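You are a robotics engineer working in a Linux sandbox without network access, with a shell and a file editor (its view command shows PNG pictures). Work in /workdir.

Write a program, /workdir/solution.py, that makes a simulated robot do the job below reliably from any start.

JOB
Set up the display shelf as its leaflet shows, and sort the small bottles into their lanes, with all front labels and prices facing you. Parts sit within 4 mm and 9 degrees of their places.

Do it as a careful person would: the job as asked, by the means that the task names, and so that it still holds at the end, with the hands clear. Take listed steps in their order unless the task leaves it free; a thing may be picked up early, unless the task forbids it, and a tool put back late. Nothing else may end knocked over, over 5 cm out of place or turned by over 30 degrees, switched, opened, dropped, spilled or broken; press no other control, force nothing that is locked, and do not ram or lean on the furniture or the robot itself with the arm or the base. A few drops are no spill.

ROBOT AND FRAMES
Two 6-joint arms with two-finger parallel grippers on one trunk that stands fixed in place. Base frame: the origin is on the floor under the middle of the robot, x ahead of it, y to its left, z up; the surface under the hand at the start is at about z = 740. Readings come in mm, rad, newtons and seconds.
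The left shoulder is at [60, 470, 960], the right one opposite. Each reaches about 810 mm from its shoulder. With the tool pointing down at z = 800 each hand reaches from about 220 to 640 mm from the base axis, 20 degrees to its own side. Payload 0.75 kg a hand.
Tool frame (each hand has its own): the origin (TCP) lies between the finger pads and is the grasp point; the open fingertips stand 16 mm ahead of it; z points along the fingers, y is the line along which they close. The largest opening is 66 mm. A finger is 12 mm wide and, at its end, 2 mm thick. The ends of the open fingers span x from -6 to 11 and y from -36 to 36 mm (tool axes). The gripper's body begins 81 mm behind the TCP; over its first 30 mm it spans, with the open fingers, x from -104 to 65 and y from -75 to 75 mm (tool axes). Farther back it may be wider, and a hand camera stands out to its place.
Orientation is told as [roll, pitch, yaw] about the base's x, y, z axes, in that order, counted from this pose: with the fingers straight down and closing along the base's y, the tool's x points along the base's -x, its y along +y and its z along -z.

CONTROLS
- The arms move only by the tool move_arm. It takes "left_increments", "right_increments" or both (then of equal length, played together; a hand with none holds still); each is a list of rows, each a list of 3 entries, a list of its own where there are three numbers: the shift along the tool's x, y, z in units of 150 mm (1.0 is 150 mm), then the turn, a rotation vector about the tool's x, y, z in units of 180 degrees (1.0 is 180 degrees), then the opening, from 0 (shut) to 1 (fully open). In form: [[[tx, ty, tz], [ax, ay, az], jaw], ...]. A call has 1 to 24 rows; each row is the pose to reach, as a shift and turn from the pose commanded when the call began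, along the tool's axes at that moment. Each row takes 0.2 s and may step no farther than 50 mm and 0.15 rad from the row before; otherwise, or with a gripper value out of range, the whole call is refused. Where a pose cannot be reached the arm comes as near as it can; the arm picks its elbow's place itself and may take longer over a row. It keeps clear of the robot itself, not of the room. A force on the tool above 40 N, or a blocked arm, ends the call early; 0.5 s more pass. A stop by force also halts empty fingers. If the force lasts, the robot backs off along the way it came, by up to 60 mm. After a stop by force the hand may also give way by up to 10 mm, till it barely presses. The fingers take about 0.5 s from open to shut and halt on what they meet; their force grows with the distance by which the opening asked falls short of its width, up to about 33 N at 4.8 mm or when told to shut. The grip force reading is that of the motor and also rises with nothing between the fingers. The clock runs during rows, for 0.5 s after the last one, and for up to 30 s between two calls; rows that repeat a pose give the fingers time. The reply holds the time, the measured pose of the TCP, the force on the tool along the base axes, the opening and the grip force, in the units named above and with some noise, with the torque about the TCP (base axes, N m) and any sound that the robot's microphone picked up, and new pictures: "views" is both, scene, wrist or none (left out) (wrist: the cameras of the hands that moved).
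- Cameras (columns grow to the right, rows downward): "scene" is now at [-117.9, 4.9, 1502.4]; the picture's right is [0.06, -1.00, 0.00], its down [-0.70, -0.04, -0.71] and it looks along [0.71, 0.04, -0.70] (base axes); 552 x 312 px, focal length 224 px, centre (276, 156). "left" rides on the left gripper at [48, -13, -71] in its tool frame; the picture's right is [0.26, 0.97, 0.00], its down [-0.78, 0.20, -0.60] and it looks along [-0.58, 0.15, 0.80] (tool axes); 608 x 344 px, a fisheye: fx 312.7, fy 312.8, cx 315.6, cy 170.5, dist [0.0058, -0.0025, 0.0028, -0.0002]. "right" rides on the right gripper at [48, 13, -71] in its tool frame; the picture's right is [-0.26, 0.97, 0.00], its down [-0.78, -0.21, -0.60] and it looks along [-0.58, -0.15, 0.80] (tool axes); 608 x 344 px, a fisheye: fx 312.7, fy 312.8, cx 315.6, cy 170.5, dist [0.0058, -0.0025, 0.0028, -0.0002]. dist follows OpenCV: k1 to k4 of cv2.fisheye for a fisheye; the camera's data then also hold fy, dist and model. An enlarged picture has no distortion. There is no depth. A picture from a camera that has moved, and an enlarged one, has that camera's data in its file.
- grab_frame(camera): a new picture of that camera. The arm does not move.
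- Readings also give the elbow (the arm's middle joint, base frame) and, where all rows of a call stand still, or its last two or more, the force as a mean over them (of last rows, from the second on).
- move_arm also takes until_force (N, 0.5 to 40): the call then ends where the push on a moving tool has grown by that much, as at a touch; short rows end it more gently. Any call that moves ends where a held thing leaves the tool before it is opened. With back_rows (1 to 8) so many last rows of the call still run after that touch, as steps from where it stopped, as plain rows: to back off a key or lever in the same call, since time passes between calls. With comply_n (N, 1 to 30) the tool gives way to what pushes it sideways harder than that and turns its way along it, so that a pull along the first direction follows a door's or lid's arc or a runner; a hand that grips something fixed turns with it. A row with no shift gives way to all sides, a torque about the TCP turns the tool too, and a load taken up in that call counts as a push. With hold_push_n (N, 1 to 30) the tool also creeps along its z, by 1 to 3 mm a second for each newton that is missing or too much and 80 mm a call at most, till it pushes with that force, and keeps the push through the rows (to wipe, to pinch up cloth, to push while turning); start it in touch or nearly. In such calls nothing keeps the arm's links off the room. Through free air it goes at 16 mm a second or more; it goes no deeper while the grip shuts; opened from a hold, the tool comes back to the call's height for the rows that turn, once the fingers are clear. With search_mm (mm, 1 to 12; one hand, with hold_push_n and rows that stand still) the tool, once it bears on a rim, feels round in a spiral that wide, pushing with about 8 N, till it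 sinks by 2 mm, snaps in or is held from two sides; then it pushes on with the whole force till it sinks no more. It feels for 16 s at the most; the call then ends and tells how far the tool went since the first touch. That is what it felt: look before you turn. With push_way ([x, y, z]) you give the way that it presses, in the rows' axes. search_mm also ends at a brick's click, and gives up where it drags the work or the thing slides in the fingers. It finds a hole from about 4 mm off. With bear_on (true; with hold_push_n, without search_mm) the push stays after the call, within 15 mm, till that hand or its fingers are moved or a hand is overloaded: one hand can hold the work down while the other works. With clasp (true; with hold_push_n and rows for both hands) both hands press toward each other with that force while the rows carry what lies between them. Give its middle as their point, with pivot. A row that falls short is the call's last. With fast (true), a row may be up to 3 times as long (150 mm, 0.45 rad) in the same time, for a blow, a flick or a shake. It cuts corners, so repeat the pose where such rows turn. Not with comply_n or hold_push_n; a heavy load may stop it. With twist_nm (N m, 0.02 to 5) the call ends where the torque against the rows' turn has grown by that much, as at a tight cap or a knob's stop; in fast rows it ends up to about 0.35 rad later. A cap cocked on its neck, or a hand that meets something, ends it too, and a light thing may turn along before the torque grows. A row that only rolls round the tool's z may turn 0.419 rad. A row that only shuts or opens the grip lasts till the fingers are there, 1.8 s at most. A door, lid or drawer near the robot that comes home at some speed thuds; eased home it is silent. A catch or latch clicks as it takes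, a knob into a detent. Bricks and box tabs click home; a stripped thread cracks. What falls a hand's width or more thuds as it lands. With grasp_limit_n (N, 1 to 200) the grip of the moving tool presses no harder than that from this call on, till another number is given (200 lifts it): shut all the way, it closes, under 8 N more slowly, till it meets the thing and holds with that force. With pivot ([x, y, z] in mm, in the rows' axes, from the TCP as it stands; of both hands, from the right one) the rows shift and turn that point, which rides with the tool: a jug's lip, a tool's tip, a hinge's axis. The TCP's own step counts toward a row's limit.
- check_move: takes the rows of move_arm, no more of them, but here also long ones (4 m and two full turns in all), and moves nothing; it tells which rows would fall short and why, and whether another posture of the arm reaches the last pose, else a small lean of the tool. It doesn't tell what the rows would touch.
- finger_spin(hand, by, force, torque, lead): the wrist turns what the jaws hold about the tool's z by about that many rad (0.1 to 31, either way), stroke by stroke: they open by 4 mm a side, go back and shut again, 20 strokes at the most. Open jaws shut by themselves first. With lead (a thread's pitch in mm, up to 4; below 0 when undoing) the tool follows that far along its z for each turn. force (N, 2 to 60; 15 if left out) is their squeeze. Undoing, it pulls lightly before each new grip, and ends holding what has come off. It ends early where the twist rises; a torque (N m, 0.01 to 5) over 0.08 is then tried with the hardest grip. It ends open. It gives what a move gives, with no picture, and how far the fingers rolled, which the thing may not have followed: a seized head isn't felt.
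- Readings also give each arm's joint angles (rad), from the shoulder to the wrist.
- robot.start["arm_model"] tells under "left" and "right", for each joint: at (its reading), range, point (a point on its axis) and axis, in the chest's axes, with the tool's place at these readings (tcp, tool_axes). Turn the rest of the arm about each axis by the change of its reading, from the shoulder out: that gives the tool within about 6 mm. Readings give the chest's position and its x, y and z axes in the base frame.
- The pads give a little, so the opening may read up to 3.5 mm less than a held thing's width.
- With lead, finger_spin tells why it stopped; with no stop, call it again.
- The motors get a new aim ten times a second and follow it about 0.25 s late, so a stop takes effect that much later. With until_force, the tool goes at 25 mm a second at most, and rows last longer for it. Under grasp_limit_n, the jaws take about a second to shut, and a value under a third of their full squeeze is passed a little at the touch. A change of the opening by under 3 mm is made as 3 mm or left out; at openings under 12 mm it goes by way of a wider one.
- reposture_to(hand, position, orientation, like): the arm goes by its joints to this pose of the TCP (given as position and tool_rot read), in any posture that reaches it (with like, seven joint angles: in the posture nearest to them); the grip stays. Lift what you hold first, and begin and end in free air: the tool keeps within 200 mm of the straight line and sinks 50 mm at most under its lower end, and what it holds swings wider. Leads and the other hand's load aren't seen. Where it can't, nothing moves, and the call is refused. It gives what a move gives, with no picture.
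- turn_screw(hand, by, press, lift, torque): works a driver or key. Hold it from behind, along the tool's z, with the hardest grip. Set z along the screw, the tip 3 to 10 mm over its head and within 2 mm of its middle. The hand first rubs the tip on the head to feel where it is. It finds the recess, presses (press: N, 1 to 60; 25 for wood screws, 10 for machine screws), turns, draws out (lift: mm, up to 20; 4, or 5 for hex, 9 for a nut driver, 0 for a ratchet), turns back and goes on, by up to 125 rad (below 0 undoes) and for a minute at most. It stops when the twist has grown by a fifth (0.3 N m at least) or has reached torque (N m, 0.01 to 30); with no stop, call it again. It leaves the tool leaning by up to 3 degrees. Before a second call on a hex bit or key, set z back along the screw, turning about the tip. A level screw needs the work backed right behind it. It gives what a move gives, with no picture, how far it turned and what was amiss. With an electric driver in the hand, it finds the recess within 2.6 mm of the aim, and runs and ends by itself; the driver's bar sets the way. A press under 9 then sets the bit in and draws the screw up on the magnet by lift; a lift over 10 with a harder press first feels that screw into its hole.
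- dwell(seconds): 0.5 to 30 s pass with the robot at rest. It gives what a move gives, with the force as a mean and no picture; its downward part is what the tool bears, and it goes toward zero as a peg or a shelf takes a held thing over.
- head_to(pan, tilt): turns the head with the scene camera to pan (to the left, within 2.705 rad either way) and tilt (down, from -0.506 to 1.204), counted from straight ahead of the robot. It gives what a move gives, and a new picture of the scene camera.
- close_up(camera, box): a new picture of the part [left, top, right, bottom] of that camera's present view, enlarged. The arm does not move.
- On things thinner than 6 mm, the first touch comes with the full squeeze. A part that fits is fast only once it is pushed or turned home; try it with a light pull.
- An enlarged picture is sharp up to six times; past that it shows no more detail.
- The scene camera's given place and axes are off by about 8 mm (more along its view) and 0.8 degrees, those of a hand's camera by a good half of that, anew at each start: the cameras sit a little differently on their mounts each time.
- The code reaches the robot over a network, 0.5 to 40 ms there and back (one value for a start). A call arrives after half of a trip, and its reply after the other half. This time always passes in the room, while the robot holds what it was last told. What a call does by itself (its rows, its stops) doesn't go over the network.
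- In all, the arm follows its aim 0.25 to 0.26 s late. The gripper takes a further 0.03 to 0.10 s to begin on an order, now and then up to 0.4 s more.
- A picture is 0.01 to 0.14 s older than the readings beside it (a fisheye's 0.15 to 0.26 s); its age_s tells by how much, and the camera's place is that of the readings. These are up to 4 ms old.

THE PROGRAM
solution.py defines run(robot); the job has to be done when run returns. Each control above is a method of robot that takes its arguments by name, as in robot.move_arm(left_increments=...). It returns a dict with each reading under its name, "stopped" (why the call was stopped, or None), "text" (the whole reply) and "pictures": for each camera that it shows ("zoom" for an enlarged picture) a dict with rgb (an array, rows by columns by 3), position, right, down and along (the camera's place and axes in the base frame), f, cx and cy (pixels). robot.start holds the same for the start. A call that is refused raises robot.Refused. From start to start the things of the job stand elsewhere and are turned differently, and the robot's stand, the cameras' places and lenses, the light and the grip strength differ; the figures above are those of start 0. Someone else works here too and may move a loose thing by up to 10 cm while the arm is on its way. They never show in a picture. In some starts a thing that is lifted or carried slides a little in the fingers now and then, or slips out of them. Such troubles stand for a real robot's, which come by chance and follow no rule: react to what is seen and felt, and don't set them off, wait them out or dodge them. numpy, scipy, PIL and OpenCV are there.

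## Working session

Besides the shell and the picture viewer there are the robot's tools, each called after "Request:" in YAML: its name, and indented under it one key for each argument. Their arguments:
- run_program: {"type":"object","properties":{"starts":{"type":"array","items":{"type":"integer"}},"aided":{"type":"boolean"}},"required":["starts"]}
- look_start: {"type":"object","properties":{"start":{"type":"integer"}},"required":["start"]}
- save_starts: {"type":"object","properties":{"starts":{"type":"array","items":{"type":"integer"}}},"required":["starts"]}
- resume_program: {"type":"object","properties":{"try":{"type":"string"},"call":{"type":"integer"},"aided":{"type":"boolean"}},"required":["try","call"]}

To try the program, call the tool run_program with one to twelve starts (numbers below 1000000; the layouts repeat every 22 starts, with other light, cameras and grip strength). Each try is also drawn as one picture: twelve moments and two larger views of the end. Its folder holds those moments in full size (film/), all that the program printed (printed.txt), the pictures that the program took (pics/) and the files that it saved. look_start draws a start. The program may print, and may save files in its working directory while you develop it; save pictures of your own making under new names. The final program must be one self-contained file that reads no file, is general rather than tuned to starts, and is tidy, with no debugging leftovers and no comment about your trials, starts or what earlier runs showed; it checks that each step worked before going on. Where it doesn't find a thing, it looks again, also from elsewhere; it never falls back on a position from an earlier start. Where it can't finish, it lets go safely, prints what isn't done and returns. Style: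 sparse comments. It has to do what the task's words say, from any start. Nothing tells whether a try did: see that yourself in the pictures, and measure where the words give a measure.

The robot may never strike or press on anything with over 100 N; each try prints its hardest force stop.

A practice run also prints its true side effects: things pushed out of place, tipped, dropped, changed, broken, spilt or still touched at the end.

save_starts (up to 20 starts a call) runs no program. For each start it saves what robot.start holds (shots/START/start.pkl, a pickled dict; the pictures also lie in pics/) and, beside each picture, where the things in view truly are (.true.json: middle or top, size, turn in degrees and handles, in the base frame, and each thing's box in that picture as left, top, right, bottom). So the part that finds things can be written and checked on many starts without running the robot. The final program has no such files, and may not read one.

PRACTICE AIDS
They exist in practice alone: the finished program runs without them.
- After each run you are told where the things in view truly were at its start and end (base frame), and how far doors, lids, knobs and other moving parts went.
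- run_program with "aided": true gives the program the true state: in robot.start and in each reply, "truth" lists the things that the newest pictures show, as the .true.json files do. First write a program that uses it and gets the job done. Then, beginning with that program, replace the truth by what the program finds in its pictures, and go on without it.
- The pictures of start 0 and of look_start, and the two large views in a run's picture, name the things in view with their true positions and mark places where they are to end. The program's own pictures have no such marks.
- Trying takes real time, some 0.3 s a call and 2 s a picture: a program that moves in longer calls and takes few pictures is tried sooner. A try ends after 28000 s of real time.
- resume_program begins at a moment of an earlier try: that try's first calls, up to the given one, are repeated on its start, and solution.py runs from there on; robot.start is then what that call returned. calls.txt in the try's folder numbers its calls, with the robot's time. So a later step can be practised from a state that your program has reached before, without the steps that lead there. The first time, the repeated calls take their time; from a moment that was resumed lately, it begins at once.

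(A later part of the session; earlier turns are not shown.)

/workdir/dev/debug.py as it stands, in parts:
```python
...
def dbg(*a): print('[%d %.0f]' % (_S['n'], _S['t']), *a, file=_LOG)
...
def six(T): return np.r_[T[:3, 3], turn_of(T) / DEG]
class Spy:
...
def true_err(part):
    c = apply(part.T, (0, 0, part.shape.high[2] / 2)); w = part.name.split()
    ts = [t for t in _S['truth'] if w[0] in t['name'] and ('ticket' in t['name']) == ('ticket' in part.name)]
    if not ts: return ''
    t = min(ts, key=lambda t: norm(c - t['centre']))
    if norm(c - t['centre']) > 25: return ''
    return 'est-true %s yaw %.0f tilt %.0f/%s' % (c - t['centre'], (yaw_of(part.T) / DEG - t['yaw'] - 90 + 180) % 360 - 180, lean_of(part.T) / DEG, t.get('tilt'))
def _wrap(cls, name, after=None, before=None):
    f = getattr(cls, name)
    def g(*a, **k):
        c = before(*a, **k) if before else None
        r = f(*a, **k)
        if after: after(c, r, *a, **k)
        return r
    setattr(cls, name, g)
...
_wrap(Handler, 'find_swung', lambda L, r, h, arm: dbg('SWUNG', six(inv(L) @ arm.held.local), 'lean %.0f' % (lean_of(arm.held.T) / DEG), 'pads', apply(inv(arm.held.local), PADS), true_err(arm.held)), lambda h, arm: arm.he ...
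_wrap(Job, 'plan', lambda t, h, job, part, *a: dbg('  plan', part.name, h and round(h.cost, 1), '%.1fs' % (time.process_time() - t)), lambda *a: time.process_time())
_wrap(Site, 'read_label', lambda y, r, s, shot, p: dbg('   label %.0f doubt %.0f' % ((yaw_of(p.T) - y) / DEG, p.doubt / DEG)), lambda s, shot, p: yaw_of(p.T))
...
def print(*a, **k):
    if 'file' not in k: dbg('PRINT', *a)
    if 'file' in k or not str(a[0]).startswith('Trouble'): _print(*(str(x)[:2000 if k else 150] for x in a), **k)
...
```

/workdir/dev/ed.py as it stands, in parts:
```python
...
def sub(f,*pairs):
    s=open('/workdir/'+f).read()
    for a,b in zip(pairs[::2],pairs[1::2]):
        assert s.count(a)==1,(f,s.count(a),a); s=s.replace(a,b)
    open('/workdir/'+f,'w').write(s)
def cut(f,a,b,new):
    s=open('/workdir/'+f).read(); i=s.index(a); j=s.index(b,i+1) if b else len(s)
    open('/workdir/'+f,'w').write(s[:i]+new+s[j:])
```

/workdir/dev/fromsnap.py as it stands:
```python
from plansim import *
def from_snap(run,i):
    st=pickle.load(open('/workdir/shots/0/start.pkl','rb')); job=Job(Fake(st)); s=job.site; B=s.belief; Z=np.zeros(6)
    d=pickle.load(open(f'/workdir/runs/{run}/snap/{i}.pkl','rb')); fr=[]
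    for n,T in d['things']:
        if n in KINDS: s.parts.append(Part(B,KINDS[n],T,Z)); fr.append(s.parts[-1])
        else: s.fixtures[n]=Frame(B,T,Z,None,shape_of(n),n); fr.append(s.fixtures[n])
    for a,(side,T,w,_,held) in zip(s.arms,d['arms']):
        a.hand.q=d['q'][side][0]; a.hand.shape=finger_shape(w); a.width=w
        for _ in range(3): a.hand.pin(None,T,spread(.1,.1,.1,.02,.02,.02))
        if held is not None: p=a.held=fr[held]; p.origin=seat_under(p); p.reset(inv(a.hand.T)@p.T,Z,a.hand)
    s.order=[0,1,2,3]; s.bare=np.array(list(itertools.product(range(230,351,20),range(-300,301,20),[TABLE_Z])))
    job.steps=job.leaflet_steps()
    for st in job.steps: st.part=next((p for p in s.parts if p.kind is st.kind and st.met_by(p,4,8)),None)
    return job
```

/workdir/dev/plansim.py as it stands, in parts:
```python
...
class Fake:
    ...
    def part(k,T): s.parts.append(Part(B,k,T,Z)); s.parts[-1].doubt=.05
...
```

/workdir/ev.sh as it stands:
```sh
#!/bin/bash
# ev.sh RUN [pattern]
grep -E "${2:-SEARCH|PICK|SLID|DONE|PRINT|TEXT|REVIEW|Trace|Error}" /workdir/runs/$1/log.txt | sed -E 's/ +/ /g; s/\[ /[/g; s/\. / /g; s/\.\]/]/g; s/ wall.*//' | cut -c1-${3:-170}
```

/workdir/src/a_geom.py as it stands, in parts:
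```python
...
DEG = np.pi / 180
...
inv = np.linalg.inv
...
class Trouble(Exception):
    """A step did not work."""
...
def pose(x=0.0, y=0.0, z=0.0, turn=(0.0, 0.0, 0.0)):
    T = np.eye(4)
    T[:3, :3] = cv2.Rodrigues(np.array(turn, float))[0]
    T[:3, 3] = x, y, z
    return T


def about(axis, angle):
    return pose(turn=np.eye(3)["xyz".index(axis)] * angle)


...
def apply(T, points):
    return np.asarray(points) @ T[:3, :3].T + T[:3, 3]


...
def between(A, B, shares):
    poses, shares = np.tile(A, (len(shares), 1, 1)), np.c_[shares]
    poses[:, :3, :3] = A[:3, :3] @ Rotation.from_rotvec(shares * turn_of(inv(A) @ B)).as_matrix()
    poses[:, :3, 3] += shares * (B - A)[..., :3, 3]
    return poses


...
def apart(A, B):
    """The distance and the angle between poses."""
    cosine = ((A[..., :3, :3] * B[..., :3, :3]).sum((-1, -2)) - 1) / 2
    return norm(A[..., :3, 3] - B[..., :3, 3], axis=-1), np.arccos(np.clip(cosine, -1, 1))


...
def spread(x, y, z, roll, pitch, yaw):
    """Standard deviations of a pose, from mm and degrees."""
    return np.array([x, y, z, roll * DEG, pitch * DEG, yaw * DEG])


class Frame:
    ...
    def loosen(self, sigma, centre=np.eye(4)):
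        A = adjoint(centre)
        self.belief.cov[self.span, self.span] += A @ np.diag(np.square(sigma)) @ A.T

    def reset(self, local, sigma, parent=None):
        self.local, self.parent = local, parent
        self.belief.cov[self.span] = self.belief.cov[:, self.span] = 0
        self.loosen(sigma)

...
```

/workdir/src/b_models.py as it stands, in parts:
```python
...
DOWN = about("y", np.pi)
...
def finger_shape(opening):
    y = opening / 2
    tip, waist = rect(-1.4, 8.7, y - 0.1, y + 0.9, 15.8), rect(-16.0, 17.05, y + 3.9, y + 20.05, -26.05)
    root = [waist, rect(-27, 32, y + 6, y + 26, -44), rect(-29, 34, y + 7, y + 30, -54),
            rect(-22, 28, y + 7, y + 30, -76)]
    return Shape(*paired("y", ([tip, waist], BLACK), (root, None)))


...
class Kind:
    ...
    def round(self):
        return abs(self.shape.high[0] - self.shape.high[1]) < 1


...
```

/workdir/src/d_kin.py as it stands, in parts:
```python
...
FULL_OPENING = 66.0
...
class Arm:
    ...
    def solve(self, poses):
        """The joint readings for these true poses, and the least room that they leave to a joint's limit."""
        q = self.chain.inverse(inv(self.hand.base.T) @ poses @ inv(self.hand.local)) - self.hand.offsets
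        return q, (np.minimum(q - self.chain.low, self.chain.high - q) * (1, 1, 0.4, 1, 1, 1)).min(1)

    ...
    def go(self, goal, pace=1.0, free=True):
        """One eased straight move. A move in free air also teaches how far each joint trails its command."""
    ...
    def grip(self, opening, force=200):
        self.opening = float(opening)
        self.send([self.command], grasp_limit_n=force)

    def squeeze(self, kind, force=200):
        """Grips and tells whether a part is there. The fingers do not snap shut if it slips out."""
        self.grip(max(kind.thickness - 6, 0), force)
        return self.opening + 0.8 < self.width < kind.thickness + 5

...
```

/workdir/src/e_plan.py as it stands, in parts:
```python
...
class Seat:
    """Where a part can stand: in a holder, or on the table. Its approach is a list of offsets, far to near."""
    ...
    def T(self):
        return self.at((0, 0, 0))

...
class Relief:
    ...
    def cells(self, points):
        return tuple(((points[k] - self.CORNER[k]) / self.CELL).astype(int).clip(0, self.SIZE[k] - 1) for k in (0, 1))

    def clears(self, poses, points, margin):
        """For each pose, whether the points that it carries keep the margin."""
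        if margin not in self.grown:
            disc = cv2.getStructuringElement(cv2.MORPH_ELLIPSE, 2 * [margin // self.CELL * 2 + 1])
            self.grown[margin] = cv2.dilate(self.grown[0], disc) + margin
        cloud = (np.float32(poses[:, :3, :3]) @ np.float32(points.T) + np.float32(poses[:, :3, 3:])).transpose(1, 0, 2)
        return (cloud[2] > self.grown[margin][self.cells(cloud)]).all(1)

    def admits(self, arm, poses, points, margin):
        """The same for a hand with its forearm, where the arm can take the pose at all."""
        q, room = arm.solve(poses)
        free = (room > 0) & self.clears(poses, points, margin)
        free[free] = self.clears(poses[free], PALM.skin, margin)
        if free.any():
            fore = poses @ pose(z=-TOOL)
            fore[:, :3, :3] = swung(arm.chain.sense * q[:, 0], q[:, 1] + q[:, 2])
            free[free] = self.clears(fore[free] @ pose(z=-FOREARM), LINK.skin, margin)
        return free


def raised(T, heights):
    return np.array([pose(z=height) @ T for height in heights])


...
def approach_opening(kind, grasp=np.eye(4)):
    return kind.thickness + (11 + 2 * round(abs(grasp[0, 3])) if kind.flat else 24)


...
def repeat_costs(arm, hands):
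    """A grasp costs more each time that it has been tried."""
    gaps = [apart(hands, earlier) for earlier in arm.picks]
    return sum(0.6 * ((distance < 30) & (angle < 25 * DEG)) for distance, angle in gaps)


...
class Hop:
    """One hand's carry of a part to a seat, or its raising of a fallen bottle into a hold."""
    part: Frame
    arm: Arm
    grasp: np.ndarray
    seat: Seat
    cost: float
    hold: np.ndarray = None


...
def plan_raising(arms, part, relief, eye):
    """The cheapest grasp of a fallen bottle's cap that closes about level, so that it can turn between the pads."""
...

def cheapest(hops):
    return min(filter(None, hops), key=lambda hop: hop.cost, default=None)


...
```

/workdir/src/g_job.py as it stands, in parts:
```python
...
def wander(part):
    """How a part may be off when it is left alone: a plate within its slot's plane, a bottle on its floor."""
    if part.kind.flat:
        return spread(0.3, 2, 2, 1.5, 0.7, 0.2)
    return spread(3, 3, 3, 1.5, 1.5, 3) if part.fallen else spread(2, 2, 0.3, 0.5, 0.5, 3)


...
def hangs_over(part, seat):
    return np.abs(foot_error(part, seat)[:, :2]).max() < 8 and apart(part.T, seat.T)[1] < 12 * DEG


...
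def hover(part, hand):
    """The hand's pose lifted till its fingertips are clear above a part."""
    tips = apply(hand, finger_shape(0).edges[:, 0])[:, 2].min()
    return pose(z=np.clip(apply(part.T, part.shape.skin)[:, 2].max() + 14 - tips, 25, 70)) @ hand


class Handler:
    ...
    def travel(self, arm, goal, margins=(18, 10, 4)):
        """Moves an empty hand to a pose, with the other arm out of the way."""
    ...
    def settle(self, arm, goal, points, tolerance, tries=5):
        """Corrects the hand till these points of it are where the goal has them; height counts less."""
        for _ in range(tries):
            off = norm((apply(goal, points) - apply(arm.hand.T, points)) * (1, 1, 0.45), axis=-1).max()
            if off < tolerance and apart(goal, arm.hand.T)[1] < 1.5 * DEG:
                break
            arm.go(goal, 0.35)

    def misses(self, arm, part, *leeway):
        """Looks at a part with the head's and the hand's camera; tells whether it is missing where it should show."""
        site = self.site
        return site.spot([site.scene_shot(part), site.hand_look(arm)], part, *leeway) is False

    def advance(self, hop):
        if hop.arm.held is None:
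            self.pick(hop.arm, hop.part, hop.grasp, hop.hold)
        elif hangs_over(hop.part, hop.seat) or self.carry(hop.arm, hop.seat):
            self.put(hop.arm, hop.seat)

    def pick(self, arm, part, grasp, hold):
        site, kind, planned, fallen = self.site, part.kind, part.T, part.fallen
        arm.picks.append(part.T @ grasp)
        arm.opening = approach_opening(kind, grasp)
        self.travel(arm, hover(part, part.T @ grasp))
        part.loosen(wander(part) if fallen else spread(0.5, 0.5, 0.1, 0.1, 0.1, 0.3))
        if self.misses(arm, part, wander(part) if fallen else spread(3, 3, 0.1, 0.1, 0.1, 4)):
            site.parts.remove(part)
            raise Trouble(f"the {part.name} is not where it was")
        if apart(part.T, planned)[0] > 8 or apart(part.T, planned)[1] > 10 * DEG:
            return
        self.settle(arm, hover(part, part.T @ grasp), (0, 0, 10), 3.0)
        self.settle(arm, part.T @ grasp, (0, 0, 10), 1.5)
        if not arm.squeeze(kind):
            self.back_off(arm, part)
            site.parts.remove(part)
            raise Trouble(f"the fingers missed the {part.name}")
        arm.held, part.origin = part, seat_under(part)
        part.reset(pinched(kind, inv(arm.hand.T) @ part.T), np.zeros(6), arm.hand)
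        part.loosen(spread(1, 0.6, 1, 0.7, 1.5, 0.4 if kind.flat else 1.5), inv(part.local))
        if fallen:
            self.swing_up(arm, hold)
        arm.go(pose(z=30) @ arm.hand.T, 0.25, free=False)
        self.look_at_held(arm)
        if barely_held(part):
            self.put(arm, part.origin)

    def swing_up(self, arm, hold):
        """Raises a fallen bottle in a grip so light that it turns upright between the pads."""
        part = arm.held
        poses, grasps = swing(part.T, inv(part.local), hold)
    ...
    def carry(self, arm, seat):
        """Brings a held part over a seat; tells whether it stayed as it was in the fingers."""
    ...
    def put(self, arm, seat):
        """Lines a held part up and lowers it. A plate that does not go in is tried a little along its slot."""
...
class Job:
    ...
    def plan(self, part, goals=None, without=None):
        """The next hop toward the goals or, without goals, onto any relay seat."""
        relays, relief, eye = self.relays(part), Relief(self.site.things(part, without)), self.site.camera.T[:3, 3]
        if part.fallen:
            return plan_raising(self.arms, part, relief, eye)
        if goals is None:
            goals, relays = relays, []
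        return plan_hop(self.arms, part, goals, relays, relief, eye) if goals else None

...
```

```bash
cd /workdir; f(){ ./ev.sh 028_start$1 "FALLEN|PRINT|TEXT|SWUNG" 170 | sed -E 's/ cleaner//; s/tool z/z/; s/SWUNG \[[^]]*\]//; s/yaw.*tilt//; s/PRINT //' | grep -v "tipped" | cut -c1-125 | uniq -f2; }; f 1 | head -9; echo; f 10; echo; f 5; cat src/b_products.py | cut -c1-130; grep -n "PADS =" -B2 -A16 src/b_models.py
```

```text
[165 195] Tr TIP toilet [291 100 769]
[184 217] PICK FALLEN left toilet [308 91 754 -16 -57 -22] z [-0.37, -0.15, -0.92] x [0.88, -0.38, -0.29] at [5 10 145] room 
[196 252]  lean 45 pads [-2.6 8.3 140.2] est-true [5.8 2.6 0.8]  45/45
[199 255]  lean 40 pads [-2.3 8.3 140.3] est-true [6.4 2.5 -0.3]  40/39
[202 259]  lean 35 pads [-2.2 8.3 140.3] est-true [6.2 3 -0.6]  35/34
[205 261]  lean 21 pads [-1.2 8.5 140.1] est-true [6 2.9 -0.4]  21/21
[208 265]  lean 13 pads [-1 8.7 139.9] est-true [5.4 3.3 -1.1]  13/14
[302 377] Tr TIP bathroom [292 2 769]
[322 398] PICK FALLEN left bathroom [287 -1 772 -70 -75 -72] z [-0.18, -0.06, -0.98] x [0.01, 1.0, -0.06] at [6 2 154] room 0

[99 122] Tr TIP toilet [293 157 770]
[121 145] PICK FALLEN left toilet [303 154 770 5 -59 15] z [-0.01, -0.06, -1.0] x [-0.97, -0.26, 0.02] at [10 9 142] room 0.4
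[125 167] PICK FALLEN left toilet [311 157 755 6 -58 14] z [-0.33, 0.39, -0.86] x [-0.94, -0.1, 0.31] at [9 4 139] room 0.45
[136 180]  lean 43 pads [3.8 6.2 142.4] est-true [1.7 -0.5 1.2]  43/43
[139 183]  lean 26 pads [3.4 6.4 143.6] est-true [0.3 -0.7 -0.7]  26/27
[142 186]  lean 20 pads [3.9 6 144.6] est-true [0.3 -0.3 -1.2]  20/21
[145 190]  lean 17 pads [3.5 6.1 144.2] est-true [-0.1 -0.4 -1.3]  17/17
[148 192]  lean 17 pads [3.6 6 144.4] est-true [0.4 -0.7 -2.3]  17/17
[151 194]  lean 16 pads [3.8 5.9 144.6] est-true [0.4 -0.5 -2.4]  16/17
[277 340] Tr TIP bathroom [289 -4 770]
[297 359] PICK FALLEN left bathroom [302 -9 757 -14 -55 -23] z [0.55, -0.37, -0.74] x [-0.78, 0.08, -0.62] at [5 1 163] room 
[307 390]  lean 36 pads [-4 -1.1 158.6] est-true [0.5 -0.8 -1.5]  36/37
[310 394]  lean 14 pads [-3.6 -1.2 154.9] est-true [-2.6 0.7 0.9]  14/14
[313 398]  lean 6 pads [-2.7 -1 153.8] est-true [-3.5 -0.2 2.1]  6/6
[316 401]  lean 9 pads [-2.6 -1 153.9] est-true [-2.7 0.1 2.5]  9/9
[424 530] Tr TIP bleach [291 159 769]
[444 551] PICK FALLEN left bleach [291 167 763 64 70 -68] z [0.0, -0.3, -0.95] x [-0.08, 0.95, -0.3] at [-7 0 176] room 0.41
[454 582]  lean 66 pads [1.3 -0.1 172.8] est-true [-0.3 -0.4 1.1]  66/66
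[457 586]  lean 36 pads [2.2 -0.2 172.8] est-true [-0.2 0.2 0.3]  36/36
[460 590]  lean 3 pads [3.3 -0.2 172.2] est-true [-0.9 -0.2 0.4]  3/3
[463 594]  lean 7 pads [3.4 -0.2 172.1] est-true [-0.2 -0 0.1]  7/7
[537 675] Tr TIP floor [290 -38 771]
[632 838] Trouble: no floor can be brought in the back of lane 4.

[106 128] Tr TIP toilet [295 157 773]
[126 148] PICK FALLEN left toilet [250 148 764 -9 83 12] z [-0.38, -0.07, -0.92] x [0.89, 0.22, -0.39] at [-10 9 142] room 0.
[138 181]  lean 58 pads [-0.2 9.4 142.6] est-true [-3.9 7.2 1.3]  58/56
[141 185]  lean 30 pads [0.2 9.2 141.1] est-true [-3 7.7 1.7]  30/31
[144 189]  lean 17 pads [-2 9.3 141.3] est-true [-2.3 7.4 0.3]  17/17
[147 192]  lean 4 pads [-2.2 9.3 142.5] est-true [-1.9 8.1 -1.3]  4/3
[158 205] TEXT stopped in row 4 (left hand): the held thing left the tool; the commanded pose is now the measured one ["left 
[159 206] Trouble: the left arm stopped: stopped in row 4 (left hand): the held thing left the tool; the commanded pose is no
[176 221] PICK FALLEN left toilet [469 245 776 -7 70 -3] z [0.34, -0.1, -0.93] x [-0.94, -0.07, -0.34] at [-6 9 144] room 0.3
[187 251]  lean 51 pads [1.6 8.2 140.7] est-true [-4.3 9.7 2 ]  51/49
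[190 255]  lean 31 pads [3.9 8.5 140 ] est-true [-2.9 9.4 0.9]  31/32
[193 258]  lean 23 pads [3.4 8.5 140.1] est-true [-2.3 10 0.2]  23/24
[196 261]  lean 15 pads [3.2 8.6 140.2] est-true [-2.3 9.6 -0.3]  15/17
[199 264]  lean 15 pads [3.1 8.6 140.2] est-true [-2 9.6 -0.6]  15/16
[202 266]  lean 8 pads [2.9 8.8 140.1] est-true [-2.9 9.1 0.3]  8/10
[275 356] Tr TIP bathroom [293 161 767]
[297 379] Trouble: no bathroom can be brought in the back of lane 2.
[357 379] Stopped: the bathroom does not get in the back of lane 2.
[357 379] Not done: the bathroom in the back of lane 2, the bleach in the back of lane 3, the floor cleaner in the back of la

BOTTLES = [
    bottle(
        "toilet cleaner", (-1.0, -0.5), (0, 8.8, 140), 24,
        [turned(TEAL, (0, 16.1, 25.4, 0, 3.5), (5, 18.3, 28, 0, 3.5), (50, 18.7, 29.2, 0, 3.5),
                (93, 18.9, 28.8, 0, 3.5), (116, 15.6, 19.6, 11.1, 2.6), (130, 12.3, 14.3, 14.1, 2.3),
                (134.6, 9, 9, 9.6, 2)),
         turned(CREAM, (134.6, 12.2, 12.2, 8.8, 2), (145, 12, 12, 8.8, 2), (153, 8.3, 8.9, 7.6, 2),
                (168, 4, 4.6, -8, 2))],
        [(-41, 52, 22.5, 89, (215, 190, 145)), (131, 229, 10.5, 87, (215, 190, 145))], [],
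        spins=[a + b for a in (90, 270) for b in range(-45, 46, 15)]),
    bottle(
        "bathroom cleaner", (-1.2, -0.3), (0, 0, 158), 28,
        [turned(AMBER, (0, 15.6, 27.6, 0, 3.7), (5, 18.5, 29.3, 0, 3.7), (31.7, 16.5, 27.2, 0, 3.7),
                (112.8, 17, 26.8, 0, 3.7), (122.9, 18.5, 28.5, 0, 3.7), (136, 18.1, 28, 0, 3.7),
                (143, 17.3, 20, 0, 2.6), (147.7, 13)),
         turned(STEEL, (147.7, 14.7), (170, 13))],
        [(-56, 56, 25, 85, SOOT), (-56, 56, 85, 115, (185, 210, 180)), (127, 233, 26, 109, SOOT)],
        [(-45, 45, 64, 79, (120, 125, 120)), (139, 221, 33, 50, (190, 185, 180))]),
    bottle(
        "bleach", (-0.2, 0), (0, 0, 174), 25.5,
        [turned(MINT, (0, 20.2), (5, 23.1), (79.5, 23.1), (97.1, 17.8), (109.4, 17.7), (120.8, 23.5), (142.6, 23.2),
                (152, 19.2), (163.6, 11.2)),
         turned(PURPLE, (163.6, 12.8), (186, 12.8))],
        [(0, 360, 21.5, 73, BROWN)],
        [(-38, 38, 52.5, 60, (165, 150, 135)), (-24, 24, 27, 31.5, (100, 110, 85)), (61, 116, 39, 65, (215, 210, 200)),
         (68, 109, 45.5, 61, (135, 130, 125)), (133, 176, 28, 67, (112, 94, 80)), (182, 218, 28, 67, (112, 94, 80)),
         (241, 286, 29, 66, (112, 94, 80))]),
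    bottle(
        "floor cleaner", (-0.5, 0.3), (0, 3.8, 161), 23.5,
        [turned(WHITE, (0, 14.2, 25.9, 0, 4.7), (7, 20.2, 31.5, 0, 4.7), (126, 20.3, 32.5, 0, 4.7),
                (141, 18.2, 26.8, 1.8, 4.7), (148, 14.6, 14.7, 3.5, 2), (152.2, 9.7, 9.7, 3.8, 2)),
         turned(GREEN, (152.2, 12, 12, 3.8, 2), (171, 12, 12, 3.8, 2))],
        [(-52, 23, 82.5, 108, (105, 125, 65))],
        [(29, 52, 47, 108, (125, 122, 115)), (128, 151, 47, 108, (125, 122, 115))])]
STOCK = [DIVIDER] * 3 + [GUARD] + TICKETS + BOTTLES * 3
13-LANES = LANE * np.array([1.5, 0.5, -0.5, -1.5])
14-TICKET_X, DIVIDER_X, BOTTLE_XS = -25.0, 86.8, (134.7, 86.8, 38.9)
15:PADS = np.array([3.6, 0, 7])  # the middle of the finger pads, in the tool's axes
16-DOWN = about("y", np.pi)
17-
18-
19-def pocket(x, y, width, length, floor, colour):
20-    """A slot along y with a lead-in; width and length are halves of its inside."""
21-    top, wall, bevel = floor + SLOT_DEPTH - 0.1, 3.15, 1.25
22-    return moved(paired("x", block(width, width + wall, -length - wall, length + wall, floor, top, colour,
23-                                   (bevel, 0, 0, 0, 3)))
24-                 + paired("y", block(-width, width, length, length + wall, floor, top, colour, (0, 0, bevel, 0, 3))),
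25-                 x, y)
26-
27-
28-def shelf_shape():
29-    lofts = [block(-34.6, 173.3, -167.4, 167.4, 1.1, DECK, SLATE),
30-             block(168.1, 171.6, -154.1, 154.1, DECK, 51.1, SLATE)]
31-    lofts += paired("y", block(9.2, 171.6, 154.1, 157.8, DECK, 51.1, SLATE),
```

```bash
cd /workdir/dev; cp -r ../src /tmp/src028; python3 - <<'EOF'
from ed import *
cut('src/e_plan.py','    def clears(self, poses','    def admits','''    def under(self, cloud, margin):
        """For each point of a cloud, given as x, y and z, whether all things stay that far from it."""
        if margin not in self.grown:
            disc = cv2.getStructuringElement(cv2.MORPH_ELLIPSE, 2 * [margin // self.CELL * 2 + 1])
            self.grown[margin] = cv2.dilate(self.grown[0], disc) + margin
        return cloud[2] > self.grown[margin][self.cells(cloud)]

    def clears(self, poses, points, margin):
        """For each pose, whether the points that it carries keep the margin."""
        cloud = np.float32(poses[:, :3, :3]) @ np.float32(points.T) + np.float32(poses[:, :3, 3:])
        return self.under(cloud.transpose(1, 0, 2), margin).all(1)

''')
sub('src/e_plan.py','def cheapest(hops):','''def plan_dragging(arms, part, relief):
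    """The shortest pull by its body that brings a fallen bottle's cap into the open."""
    skin, fingers, hops = part.shape.skin, finger_shape(FULL_OPENING).skin, []
    exposed = skin[relief.under(apply(pose(z=6) @ part.T, skin).T, 2)]
    moves = np.array([pose(x, y) @ about("z", angle * DEG) for angle in range(-60, 61, 20)
                      for x, y in itertools.product(range(-100, 101, 20), repeat=2) if x or y])
    lengths = np.dot((0.01, 1), apart(moves, np.eye(4)))
    for arm, height, turn in itertools.product(arms, (20, 45, 70), (0, np.pi)):
        heading = about("z", np.arctan2(part.T[1, 2], part.T[0, 2]) + turn)
        hand = pose(*apply(part.T, (0, 0, height)) + (0, 0, 7)) @ heading @ DOWN
        grasp = inv(part.T) @ hand
        ends = hand @ moves @ inv(grasp)
        roomy = relief.clears(pose(z=60) @ ends, part.kind.cap[None], 70) & relief.clears(pose(z=14) @ ends, skin, 8)
        for k in sorted(np.flatnonzero(roomy), key=lengths.item)[:40]:
            way = np.vstack([between(hand, hand @ moves[k], np.linspace(0, 1, 7)), raised(hand, [50])])
            if (relief.admits(arm, way, fingers, 6).all() and np.ptp(arm.solve(way)[0], axis=0).max() < 1.6
                    and relief.clears(pose(z=6) @ way @ inv(grasp), exposed, 0).all()):
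                cost = 6 + lengths[k] + repeat_costs(arm, hand) + abs(height - 45) / 50
                hops.append(Hop(part, arm, grasp, Seat(None, ends[k], [], None), cost))
                break
    return cheapest(hops)


def cheapest(hops):''',
'''    """One hand's carry of a part to a seat, or its raising of a fallen bottle into a hold."""''',
'''    """One hand's carry or drag of a part to a seat, or its raising of a fallen bottle into a hold."""''')
cut('src/g_job.py','    def advance(self, hop):','        if not arm.squeeze(kind):','''    def advance(self, hop):
        if hop.part.fallen and hop.seat:
            self.drag(hop.arm, hop.part, hop.grasp, hop.seat.T)
        elif hop.arm.held is None:
            self.pick(hop.arm, hop.part, hop.grasp, hop.hold)
        elif hangs_over(hop.part, hop.seat) or self.carry(hop.arm, hop.seat):
            self.put(hop.arm, hop.seat)

    def reach(self, arm, part, grasp, opening):
        """Puts the open fingers round a part, unless a closer look calls for a new plan."""
        planned, arm.opening = part.T, opening
        arm.picks.append(part.T @ grasp)
        self.travel(arm, hover(part, part.T @ grasp))
        part.loosen(wander(part) if part.fallen else spread(0.5, 0.5, 0.1, 0.1, 0.1, 0.3))
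        if self.misses(arm, part, wander(part) if part.fallen else spread(3, 3, 0.1, 0.1, 0.1, 4)):
            self.site.parts.remove(part)
            raise Trouble(f"the {part.name} is not where it was")
        if apart(part.T, planned)[0] > 8 or apart(part.T, planned)[1] > 10 * DEG:
            return False
        self.settle(arm, hover(part, part.T @ grasp), (0, 0, 10), 3.0)
        self.settle(arm, part.T @ grasp, (0, 0, 10), 1.5)
        return True

    def drag(self, arm, part, grasp, goal):
        if self.reach(arm, part, grasp, FULL_OPENING):
            arm.grip(30, 15)
            arm.go(pose(*(goal - part.T)[:2, 3]) @ part.T @ grasp, 0.2, free=False)
            part.reset(arm.hand.T @ inv(grasp), wander(part))
            arm.grip(FULL_OPENING)
            arm.go(hover(part, arm.hand.T), 0.2, free=False)

    def pick(self, arm, part, grasp, hold):
        site, kind, fallen = self.site, part.kind, part.fallen
        if not self.reach(arm, part, grasp, approach_opening(kind, grasp)):
            return
''')
sub('src/g_job.py','arm.go(pose(*(goal - part.T)[:2, 3]) @ part.T @ grasp, 0.2, free=False)','arm.go(move @ arm.hand.T, 0.2, free=False)',
'def drag(self, arm, part, grasp, goal):','def drag(self, arm, part, grasp, move):',
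'hop.grasp, hop.seat.T)','hop.grasp, hop.seat.T @ inv(hop.part.T))',
'return plan_raising(self.arms, part, relief, eye)','return cheapest([plan_raising(self.arms, part, relief, eye), plan_dragging(self.arms, part, relief)])')
sub('dev/debug.py',"_wrap(Job, 'plan',","_wrap(Handler, 'drag', lambda c, r, h, arm, part, *a: dbg('DRAGGED FALLEN', six(part.T).round(), true_err(part)), lambda h, arm, part, grasp, move: dbg('DRAG FALLEN', arm.side, part.name, six(part.T).round(), grasp[:3, 3].round(), 'to', six(move @ part.T).round()))\n_wrap(Job, 'plan',")
EOF
cat > fall5.py <<'EOF'
from fromsnap import *
for a in sys.argv[1:]:
    run,i=a.split(':'); job=from_snap(run,int(i)); s=job.site
    for p in [p for p in s.parts if p.fallen]:
        t=time.time(); h=job.plan(p); print(a,p.name,'foot',p.T[:3,3].round(),'cap',apply(p.T,p.kind.cap).round(), h and (h.arm.side,round(h.cost,1),h.grasp[2,3].round()),'%.1fs'%(time.time()-t))
        if h and h.seat:
            p.local=h.seat.T; g=job.plan(p); print('    -> foot',p.T[:3,3].round(),'cap',apply(p.T,p.kind.cap).round(), g and (g.arm.side,round(g.cost,1),bool(g.seat)))
EOF
cd ..; ./build.sh dev/debug.py dev/topple.py; for r in 028_start10 028_start5; do ./ev.sh $r SEARCH | tail -1; done; cd dev; cat lib.py | head -12
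```

```text
2232 solution.py
[720 927] SEARCH 10717 True 8 set() [0 1 2 3]
[357 379] SEARCH 10356 True 8 set() [0 1 2 3]
import os; os.environ["OMP_NUM_THREADS"]="1"; os.environ["OPENBLAS_NUM_THREADS"]="1"
import sys, glob, pickle, types, time
sys.path.insert(0,'/workdir')
for _f in sorted(glob.glob('/workdir/src/[a-y]_*.py')): exec(compile(open(_f).read(),_f,'exec'))
from mont import mont
np.set_printoptions(suppress=True,precision=2,linewidth=170)
def reading(r,h):
    T=pose(*r[h+'_position']);T[:3,:3]=Rotation.from_euler('xyz',r[h+'_tool_rot']).as_matrix()@np.diag([-1.,1,-1]);return T
def campose(c):
    T=pose(*c['position']);T[:3,:3]=Rotation.from_matrix(np.array([c['right'],c['down'],c['along']]).T).as_matrix();return T
def six(T): return np.r_[T[:3,3],turn_of(T)/DEG]
def overlay(shot,things,bodies,s=1):
```

```bash
cd /workdir/dev; python3 fall5.py 028_start0:10124 028_start0:10178 028_start1:10361 028_start1:10425 028_start10:10717 028_start5:10356 027_start2:10430 027_start1:10165; cd ..; ./ev.sh 028_start10 "SEARCH|PRINT" | tail -16 | cut -c1-100
```

```text
028_start0:10124 toilet cleaner foot [277.  81. 759.] cap [194. 195. 762.] ('left', np.float64(7.5), np.float64(20.0)) 1.1s
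    -> foot [341.   5. 759.] cap [258. 118. 762.] ('left', np.float64(5.7), False)
028_start0:10178 toilet cleaner foot [277.  82. 759.] cap [194. 195. 762.] ('left', np.float64(7.5), np.float64(20.0)) 0.9s
    -> foot [341.   5. 759.] cap [258. 118. 762.] ('left', np.float64(5.7), False)
028_start1:10361 bathroom cleaner foot [296.  -0. 756.] cap [195. -88. 840.] ('right', np.float64(3.4), np.float64(163.0)) 1.3s
028_start1:10425 bathroom cleaner foot [304.   7. 755.] cap [ 203. -114.  755.] ('left', np.float64(6.6), np.float64(45.0)) 1.0s
    -> foot [319.  18. 755.] cap [ 265. -131.  755.] ('right', np.float64(5.4), False)
028_start10:10717 floor cleaner foot [356. -80. 766.] cap [195. -72. 765.] None 0.9s
028_start5:10356 bathroom cleaner foot [332. 176. 759.] cap [202.  86. 761.] ('left', np.float64(6.9), np.float64(45.0)) 1.0s
    -> foot [290. 182. 759.] cap [249.  30. 761.] ('left', np.float64(2.1), False)
027_start2:10430 bleach foot [283.  76. 762.] cap [330. -90. 784.] ('left', np.float64(7.4), np.float64(46.0)) 0.9s
    -> foot [290. 179. 762.] cap [278.   7. 784.] ('left', np.float64(1.4), False)
027_start1:10165 toilet cleaner foot [306.  95. 758.] cap [192.  94. 839.] ('left', np.float64(5.4), np.float64(146.0)) 1.0s
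[281 348] PRINT Trouble: tipped.
[297 359] SEARCH 10296 True 8 set() [0 1 2 3]
[424 530] PRINT Tr TIP bleach [291 159 769]
[428 539] PRINT Trouble: tipped.
[444 551] SEARCH 10443 True 8 set() [0 1 2 3]
[537 675] PRINT Tr TIP floor cleaner [290 -38 771]
[541 684] PRINT Trouble: tipped.
[582 695] SEARCH 10556 False 8 {'floor cleaner'} [0 1 2 3]
[584 720] SEARCH 584 False 8 {'floor cleaner'} [0 1 2 3]
[586 738] SEARCH 586 False 8 {'floor cleaner'} [0 1 2 3]
[588 756] SEARCH 588 False 8 {'floor cleaner'} [0 1 2 3]
[592 778] SEARCH 592 True 8 set() [0 1 2 3]
[632 838] PRINT Trouble: no floor cleaner can be brought in the back of lane 4.
[652 846] SEARCH 10646 True 8 set() [0 1 2 3]
[704 919] PRINT Trouble: no floor cleaner can be brought in the back of lane 4.
[720 927] SEARCH 10717 True 8 set() [0 1 2 3]
```

Request:
run_program:
  starts: [0,5,1,8]
  aided: true

```text
start 0: the program ran to its end; ended at 912 s after 668 calls; force stops 0; side effects: none; picture: runs/029_start0/film.png
truly, at the start (base frame, mm): lane divider middle [298.0, 275.0, 775.0], turned -107.0 degrees; lane divider middle [330.0, 265.0, 775.0], turned -107.0 degrees; lane divider middle [363.0, 255.0, 775.0], turned -107.0 degrees; front guard middle [679.0, 77.0, 768.0], turned -88.0 degrees; toilet cleaner ticket middle [436.0, -293.0, 771.0], turned -96.0 degrees; bathroom cleaner ticket middle [399.0, -193.0, 771.0], turned -96.0 degrees; bleach ticket middle [389.0, -288.0, 771.0], turned -96.0 degrees; floor cleaner ticket middle [447.0, -198.0, 771.0], turned -96.0 degrees; small bleach bottle middle [573.0, 516.0, 837.0], turned 53.0 degrees; small toilet cleaner bottle middle [577.0, 429.0, 829.0], turned -79.0 degrees; small floor cleaner bottle middle [582.0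, 340.0, 829.0], turned 85.0 degrees; small bathroom cleaner bottle middle [651.0, 520.0, 829.0], turned -101.0 degrees; small toilet cleaner bottle middle [656.0, 431.0, 829.0], turned 108.0 degrees; small bleach bottle middle [660.0, 344.0, 837.0], turned -157.0 degrees; small bathroom cleaner bottle middle [567.0, -182.0, 829.0], turned 95.0 degrees; small floor cleaner bottle middle [565.0, -270.0, 829.0], turned -101.0 degrees
truly, at the end (base frame, mm): lane divider middle [298.0, 275.0, 775.0], turned -107.0 degrees; lane divider middle [330.0, 266.0, 775.0], turned -107.0 degrees; lane divider middle [367.0, 254.0, 775.0], turned -107.0 degrees; front guard middle [679.0, 77.0, 768.0], turned -88.0 degrees; toilet cleaner ticket middle [436.0, -293.0, 771.0], turned -96.0 degrees; bathroom cleaner ticket middle [399.0, -193.0, 771.0], turned -96.0 degrees; bleach ticket middle [389.0, -288.0, 771.0], turned -96.0 degrees; floor cleaner ticket middle [447.0, -198.0, 771.0], turned -96.0 degrees; small bleach bottle middle [592.0, 26.0, 849.0], turned -91.0 degrees; small toilet cleaner bottle middle [591.0, 181.0, 841.0], turned -90.0 degrees; small floor cleaner bottle middle [582.0, 340.0, 829.0], turned 85.0 degrees; small bathroom cleaner bottle middle [592.0, 105.0, 841.0], turned -90.0 degrees; small toilet cleaner bottle middle [656.0, 431.0, 829.0], turned 108.0 degrees; small bleach bottle middle [660.0, 344.0, 837.0], turned -157.0 degrees; small bathroom cleaner bottle middle [567.0, -182.0, 829.0], turned 95.0 degrees; small floor cleaner bottle middle [595.0, -50.0, 842.0], turned -89.0 degrees
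The display is set up.

start 5: the program ran to its end; ended at 1256 s after 893 calls; force stops 2, the hardest at 62 N; side effects: none; picture: runs/029_start5/film.png
truly, at the start (base frame, mm): lane divider middle [262.0, 341.0, 775.0], turned -87.0 degrees; lane divider middle [296.0, 342.0, 775.0], turned -87.0 degrees; lane divider middle [330.0, 344.0, 775.0], turned -87.0 degrees; front guard middle [643.0, 139.0, 768.0], turned -95.0 degrees; toilet cleaner ticket middle [396.0, -203.0, 771.0], turned -57.0 degrees; bathroom cleaner ticket middle [304.0, -148.0, 771.0], turned -57.0 degrees; bleach ticket middle [356.0, -229.0, 771.0], turned -57.0 degrees; floor cleaner ticket middle [345.0, -122.0, 771.0], turned -57.0 degrees; small bleach bottle middle [542.0, 573.0, 837.0], turned 42.0 degrees; small toilet cleaner bottle middle [529.0, 487.0, 829.0], turned -90.0 degrees; small floor cleaner bottle middle [517.0, 399.0, 829.0], turned 74.0 degrees; small bathroom cleaner bottle middle [619.0, 562.0, 829.0], turned -112.0 degrees; small toilet cleaner bottle middle [607.0, 474.0, 829.0], turned 97.0 degrees; small bleach bottle middle [594.0, 388.0, 837.0], turned -168.0 degrees; small bathroom cleaner bottle middle [527.0, -129.0, 829.0], turned 98.0 degrees; small floor cleaner bottle middle [530.0, -217.0, 829.0], turned -98.0 degrees
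truly, at the end (base frame, mm): lane divider middle [262.0, 341.0, 775.0], turned -87.0 degrees; lane divider middle [296.0, 342.0, 775.0], turned -87.0 degrees; lane divider middle [330.0, 344.0, 775.0], turned -87.0 degrees; front guard middle [643.0, 139.0, 768.0], turned -95.0 degrees; toilet cleaner ticket middle [397.0, -203.0, 771.0], turned -58.0 degrees; bathroom cleaner ticket middle [305.0, -148.0, 771.0], turned -58.0 degrees; bleach ticket middle [357.0, -229.0, 771.0], turned -58.0 degrees; floor cleaner ticket middle [346.0, -122.0, 771.0], turned -58.0 degrees; small bleach bottle middle [544.0, 75.0, 849.0], turned -89.0 degrees; small toilet cleaner bottle middle [545.0, 233.0, 841.0], turned -88.0 degrees; small floor cleaner bottle middle [513.0, 416.0, 829.0], turned 29.0 degrees; small bathroom cleaner bottle middle [545.0, 152.0, 841.0], turned -91.0 degrees; small toilet cleaner bottle middle [606.0, 473.0, 829.0], turned 97.0 degrees; small bleach bottle middle [292.0, -11.0, 833.0], turned 151.0 degrees; small bathroom cleaner bottle middle [527.0, -129.0, 829.0], turned 98.0 degrees; small floor cleaner bottle middle [232.0, -139.0, 760.0], turned 14.0 degrees
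 = f(*a, **k)
  File "solution.py", line 2028, in do
    return self.bring(step)
           ~~~~~~~~~~^^^^^^
  File "solution.py", line 2158, in g
    c = before(*a, **k) if before else None
        ~~~~~~^^^^^^^^^
  File "solution.py", line 2228, in _cap
    if _S['n'] > 700 and not PLATES: raise RuntimeError('cap')
                                     ^^^^^^^^^^^^^^^^^^^^^^^^^
RuntimeError: cap

start 1: the program ran to its end; ended at 902 s after 701 calls; force stops 0; side effects: none; picture: runs/029_start1/film.png
truly, at the start (base frame, mm): lane divider middle [266.0, 258.0, 775.0], turned -91.0 degrees; lane divider middle [300.0, 258.0, 775.0], turned -91.0 degrees; lane divider middle [334.0, 257.0, 775.0], turned -91.0 degrees; front guard middle [644.0, 61.0, 768.0], turned -94.0 degrees; toilet cleaner ticket middle [410.0, -286.0, 771.0], turned -104.0 degrees; bathroom cleaner ticket middle [386.0, -181.0, 771.0], turned -104.0 degrees; bleach ticket middle [363.0, -274.0, 771.0], turned -104.0 degrees; floor cleaner ticket middle [433.0, -192.0, 771.0], turned -104.0 degrees; small bleach bottle middle [524.0, 525.0, 837.0], turned 49.0 degrees; small toilet cleaner bottle middle [523.0, 438.0, 829.0], turned -83.0 degrees; small floor cleaner bottle middle [523.0, 349.0, 829.0], turned 81.0 degrees; small bathroom cleaner bottle middle [602.0, 524.0, 829.0], turned -105.0 degrees; small toilet cleaner bottle middle [602.0, 435.0, 829.0], turned 104.0 degrees; small bleach bottle middle [601.0, 348.0, 837.0], turned -161.0 degrees; small bathroom cleaner bottle middle [547.0, -195.0, 829.0], turned 97.0 degrees; small floor cleaner bottle middle [548.0, -283.0, 829.0], turned -99.0 degrees
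truly, at the end (base frame, mm): lane divider middle [220.0, 252.0, 742.0], turned -93.0 degrees; lane divider middle [306.0, 259.0, 775.0], turned -91.0 degrees; lane divider middle [335.0, 257.0, 775.0], turned -91.0 degrees; front guard middle [644.0, 61.0, 768.0], turned -94.0 degrees; toilet cleaner ticket middle [410.0, -286.0, 771.0], turned -104.0 degrees; bathroom cleaner ticket middle [386.0, -181.0, 771.0], turned -104.0 degrees; bleach ticket middle [363.0, -274.0, 771.0], turned -104.0 degrees; floor cleaner ticket middle [433.0, -192.0, 771.0], turned -104.0 degrees; small bleach bottle middle [544.0, 26.0, 849.0], turned -90.0 degrees; small toilet cleaner bottle middle [543.0, 182.0, 841.0], turned -88.0 degrees; small floor cleaner bottle middle [523.0, 348.0, 829.0], turned 81.0 degrees; small bathroom cleaner bottle middle [542.0, 104.0, 841.0], turned -90.0 degrees; small toilet cleaner bottle middle [602.0, 435.0, 829.0], turned 104.0 degrees; small bleach bottle middle [601.0, 348.0, 837.0], turned -161.0 degrees; small bathroom cleaner bottle middle [547.0, -195.0, 829.0], turned 97.0 degrees; small floor cleaner bottle middle [544.0, -50.0, 842.0], turned -90.0 degrees
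The display is set up.

start 8: the program ran to its end; ended at 1108 s after 824 calls; force stops 0; side effects: none; picture: runs/029_start8/film.png
truly, at the start (base frame, mm): lane divider middle [393.0, 337.0, 775.0], turned -87.0 degrees; lane divider middle [427.0, 339.0, 775.0], turned -87.0 degrees; lane divider middle [461.0, 342.0, 775.0], turned -87.0 degrees; front guard middle [633.0, 15.0, 768.0], turned -92.0 degrees; toilet cleaner ticket middle [315.0, -300.0, 771.0], turned -87.0 degrees; bathroom cleaner ticket middle [262.0, -207.0, 771.0], turned -87.0 degrees; bleach ticket middle [267.0, -303.0, 771.0], turned -87.0 degrees; floor cleaner ticket middle [310.0, -204.0, 771.0], turned -87.0 degrees; small bleach bottle middle [544.0, 442.0, 837.0], turned 48.0 degrees; small toilet cleaner bottle middle [541.0, 355.0, 829.0], turned -84.0 degrees; small floor cleaner bottle middle [538.0, 266.0, 829.0], turned 80.0 degrees; small bathroom cleaner bottle middle [621.0, 440.0, 829.0], turned -106.0 degrees; small toilet cleaner bottle middle [619.0, 351.0, 829.0], turned 103.0 degrees; small bleach bottle middle [616.0, 264.0, 837.0], turned -162.0 degrees; small bathroom cleaner bottle middle [539.0, -236.0, 829.0], turned 101.0 degrees; small floor cleaner bottle middle [546.0, -324.0, 829.0], turned -95.0 degrees
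truly, at the end (base frame, mm): lane divider middle [394.0, 339.0, 775.0], turned -87.0 degrees; lane divider middle [428.0, 341.0, 775.0], turned -87.0 degrees; lane divider middle [462.0, 343.0, 775.0], turned -87.0 degrees; front guard middle [633.0, 15.0, 768.0], turned -92.0 degrees; toilet cleaner ticket middle [315.0, -300.0, 771.0], turned -87.0 degrees; bathroom cleaner ticket middle [262.0, -207.0, 771.0], turned -87.0 degrees; bleach ticket middle [267.0, -303.0, 771.0], turned -87.0 degrees; floor cleaner ticket middle [310.0, -204.0, 771.0], turned -87.0 degrees; small bleach bottle middle [544.0, 442.0, 837.0], turned 48.0 degrees; small toilet cleaner bottle middle [542.0, 131.0, 841.0], turned -88.0 degrees; small floor cleaner bottle middle [538.0, 266.0, 829.0], turned 80.0 degrees; small bathroom cleaner bottle middle [544.0, 53.0, 841.0], turned -89.0 degrees; small toilet cleaner bottle middle [619.0, 350.0, 829.0], turned 103.0 degrees; small bleach bottle middle [616.0, 264.0, 837.0], turned -162.0 degrees; small bathroom cleaner bottle middle [540.0, -236.0, 829.0], turned 101.0 degrees; small floor cleaner bottle middle [262.0, -12.0, 826.0], turned -18.0 degrees
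 = f(*a, **k)
  File "solution.py", line 2028, in do
    return self.bring(step)
           ~~~~~~~~~~^^^^^^
  File "solution.py", line 2158, in g
    c = before(*a, **k) if before else None
        ~~~~~~^^^^^^^^^
  File "solution.py", line 2228, in _cap
    if _S['n'] > 700 and not PLATES: raise RuntimeError('cap')
                                     ^^^^^^^^^^^^^^^^^^^^^^^^^
RuntimeError: cap
```

```bash
cd /workdir; rm -rf runs/029*/pics; cat > fl.sh <<'EOF'
#!/bin/bash
./ev.sh $1 "${2:-PICK|FALLEN|PRINT|TEXT}" 230 | sed -E 's/ cleaner//; s/tool z/z/; s/ x \[[^]]*\]//; s/SWUNG \[[^]]*\]//; s/yaw.*tilt//; s/PRINT //' | grep -v "tipped" | cut -c1-${3:-135} | uniq -f2
EOF
chmod +x fl.sh; ./fl.sh 029_start5 | awk -F'[][ ]' '$2>270'; echo; ./fl.sh 029_start8 | tail -14
```

```text
[273 353] Tr TIP bathroom [291 1 768]
[294 373] DRAG FALLEN left bathroom [291 -6 764 -87 -61 -86] [7 0 45] to [288 -1 764 -72 -72 -72]
[303 409] DRAGGED FALLEN [289 -4 765 -73 -71 -71] est-true [-0.2 8.8 1.8]  93/90
[303 409] PICK FALLEN left bathroom [289 -4 765 -73 -71 -71] z [-0.0, -0.54, -0.84] at [7 0 158] room 0.26
[316 433] TEXT stopped in row 1 (left hand): the force on the tool passed its limit at 62 N (the readings are from after the stop); the
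[317 433] Trouble: the left arm stopped: stopped in row 1 (left hand): the force on the tool passed its limit at 62 N (the readings are
[318 434] TEXT stopped in row 2 (left hand): the force on the tool passed its limit at 62 N (the readings are from after the stop); the
[319 435] Trouble: the left arm stopped: stopped in row 2 (left hand): the force on the tool passed its limit at 62 N (the readings are
[337 442] PICK right bathroom [612 -290 744 -0 0 8] z [0.21, 0.53, -0.82] at [-3 -6 162] room 0.30
[373 506] PICK FALLEN right bathroom [693 -321 749 -4 -32 -25] z [0.26, -0.14, -0.96] at [5 1 163] room 0.20
[378 515] Trouble: the bathroom is not where it was.
[417 570] PICK left bathroom [290 -0 740 -0 0 60] z [-0.13, -0.45, -0.88] at [0 0 166] room 0.42
[418 592] TEXT None ["left joints allow a turn about the tool's z of: [1.92, -4.014]", 'heard: thud', 'stops so far: 2, the hardest at 
[444 618] PICK FALLEN right bathroom [296 14 753 27 -23 42] z [0.19, 0.54, -0.82] at [3 3 164] room 0.19
[452 636] Trouble: the bathroom is not where it was.
[466 642] PICK FALLEN left bathroom [463 163 787 -22 -89 -19] z [0.64, 0.14, -0.76] at [6 -3 158] room 0.33
[521 732] PICK left bleach [537 583 744 0 -0 132] z [0.31, 0.48, -0.82] at [-2 7 178] room 0.51
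[558 778] PICK left bleach [292 -2 740 0 0 -30] z [-0.15, -0.55, -0.82] at [-2 7 178] room 0.45
[568 793] Tr TIP bleach [291 -2 771]
[590 814] PICK FALLEN right bleach [298 5 763 25 89 -46] z [-0.17, 0.52, -0.84] at [-6 -3 174] room 0.44
[631 895] PICK left bleach [296 7 740 -0 0 -59] z [-0.4, -0.41, -0.82] at [-2 7 178] room 0.33
[677 952] PICK left bleach [603 407 745 1 -0 -76] z [0.23, -0.13, -0.97] at [1 1 182] room 0.30
[702 984] PICK left bleach [603 408 745 0 -0 -75] z [0.24, -0.41, -0.88] at [-0 -0 182] room 0.33
[733 1027] PICK FALLEN left floor [509 425 768 88 -30 100] z [0.18, -0.43, -0.88] at [7 4 163] room 0.30
[773 1074] PICK right floor [609 -203 744 -0 0 10] z [0.08, 0.81, -0.59] at [-1 0 168] room 0.23
[797 1106] PICK right floor [531 -206 745 -0 0 -9] z [0.45, 0.56, -0.69] at [-1 2 168] room 0.33
[828 1140] PICK right floor [251 -220 740 -0 -0 90] z [-0.5, 0.51, -0.7] at [-2 2 168] room 0.38
[838 1152] Tr TIP floor [251 -220 771]

[457 628] PICK right bleach [617 -229 745 0 0 18] z [0.28, 0.55, -0.79] at [-1 -1 182] room 0.30
[491 670] PICK right bleach [311 1 740 0 0 60] z [-0.51, 0.51, -0.69] at [-1 -2 181] room 0.33
[501 683] Tr TIP bleach [309 3 771]
[521 704] PICK FALLEN left bleach [320 13 763 65 -65 40] z [-0.23, -0.46, -0.86] at [7 2 174] room 0.11
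[564 774] PICK right bleach [323 12 740 0 0 50] z [-0.06, 0.72, -0.69] at [-2 -2 181] room 0.46
[604 821] PICK right floor [547 -323 744 -0 0 -7] z [0.21, 0.53, -0.82] at [-2 -3 165] room 0.47
[635 858] PICK right floor [625 -317 744 0 0 19] z [0.21, 0.42, -0.88] at [-0 4 169] room 0.27
[666 896] PICK right floor [269 1 740 -0 -0 60] z [-0.23, 0.41, -0.88] at [-0 4 169] room 0.41
[676 908] Tr TIP floor [271 2 770]
[697 930] PICK FALLEN left floor [314 104 762 -60 75 58] z [0.31, 0.18, -0.93] at [-10 7 162] room 0.25
[740 1006] PICK FALLEN left floor [247 -28 763 -70 67 61] z [-0.16, -0.7, -0.69] at [-7 2 163] room 0.31
[783 1056] PICK right floor [249 -28 740 -0 -0 81] z [-0.27, 0.38, -0.88] at [-0 4 169] room 0.47
[796 1078] TEXT stopped in row 7 (right hand): the held thing left the tool; the commanded pose is now the measured one ["right joints 
[797 1079] Trouble: the right arm stopped: stopped in row 7 (right hand): the held thing left the tool; the commanded pose is now the m
```

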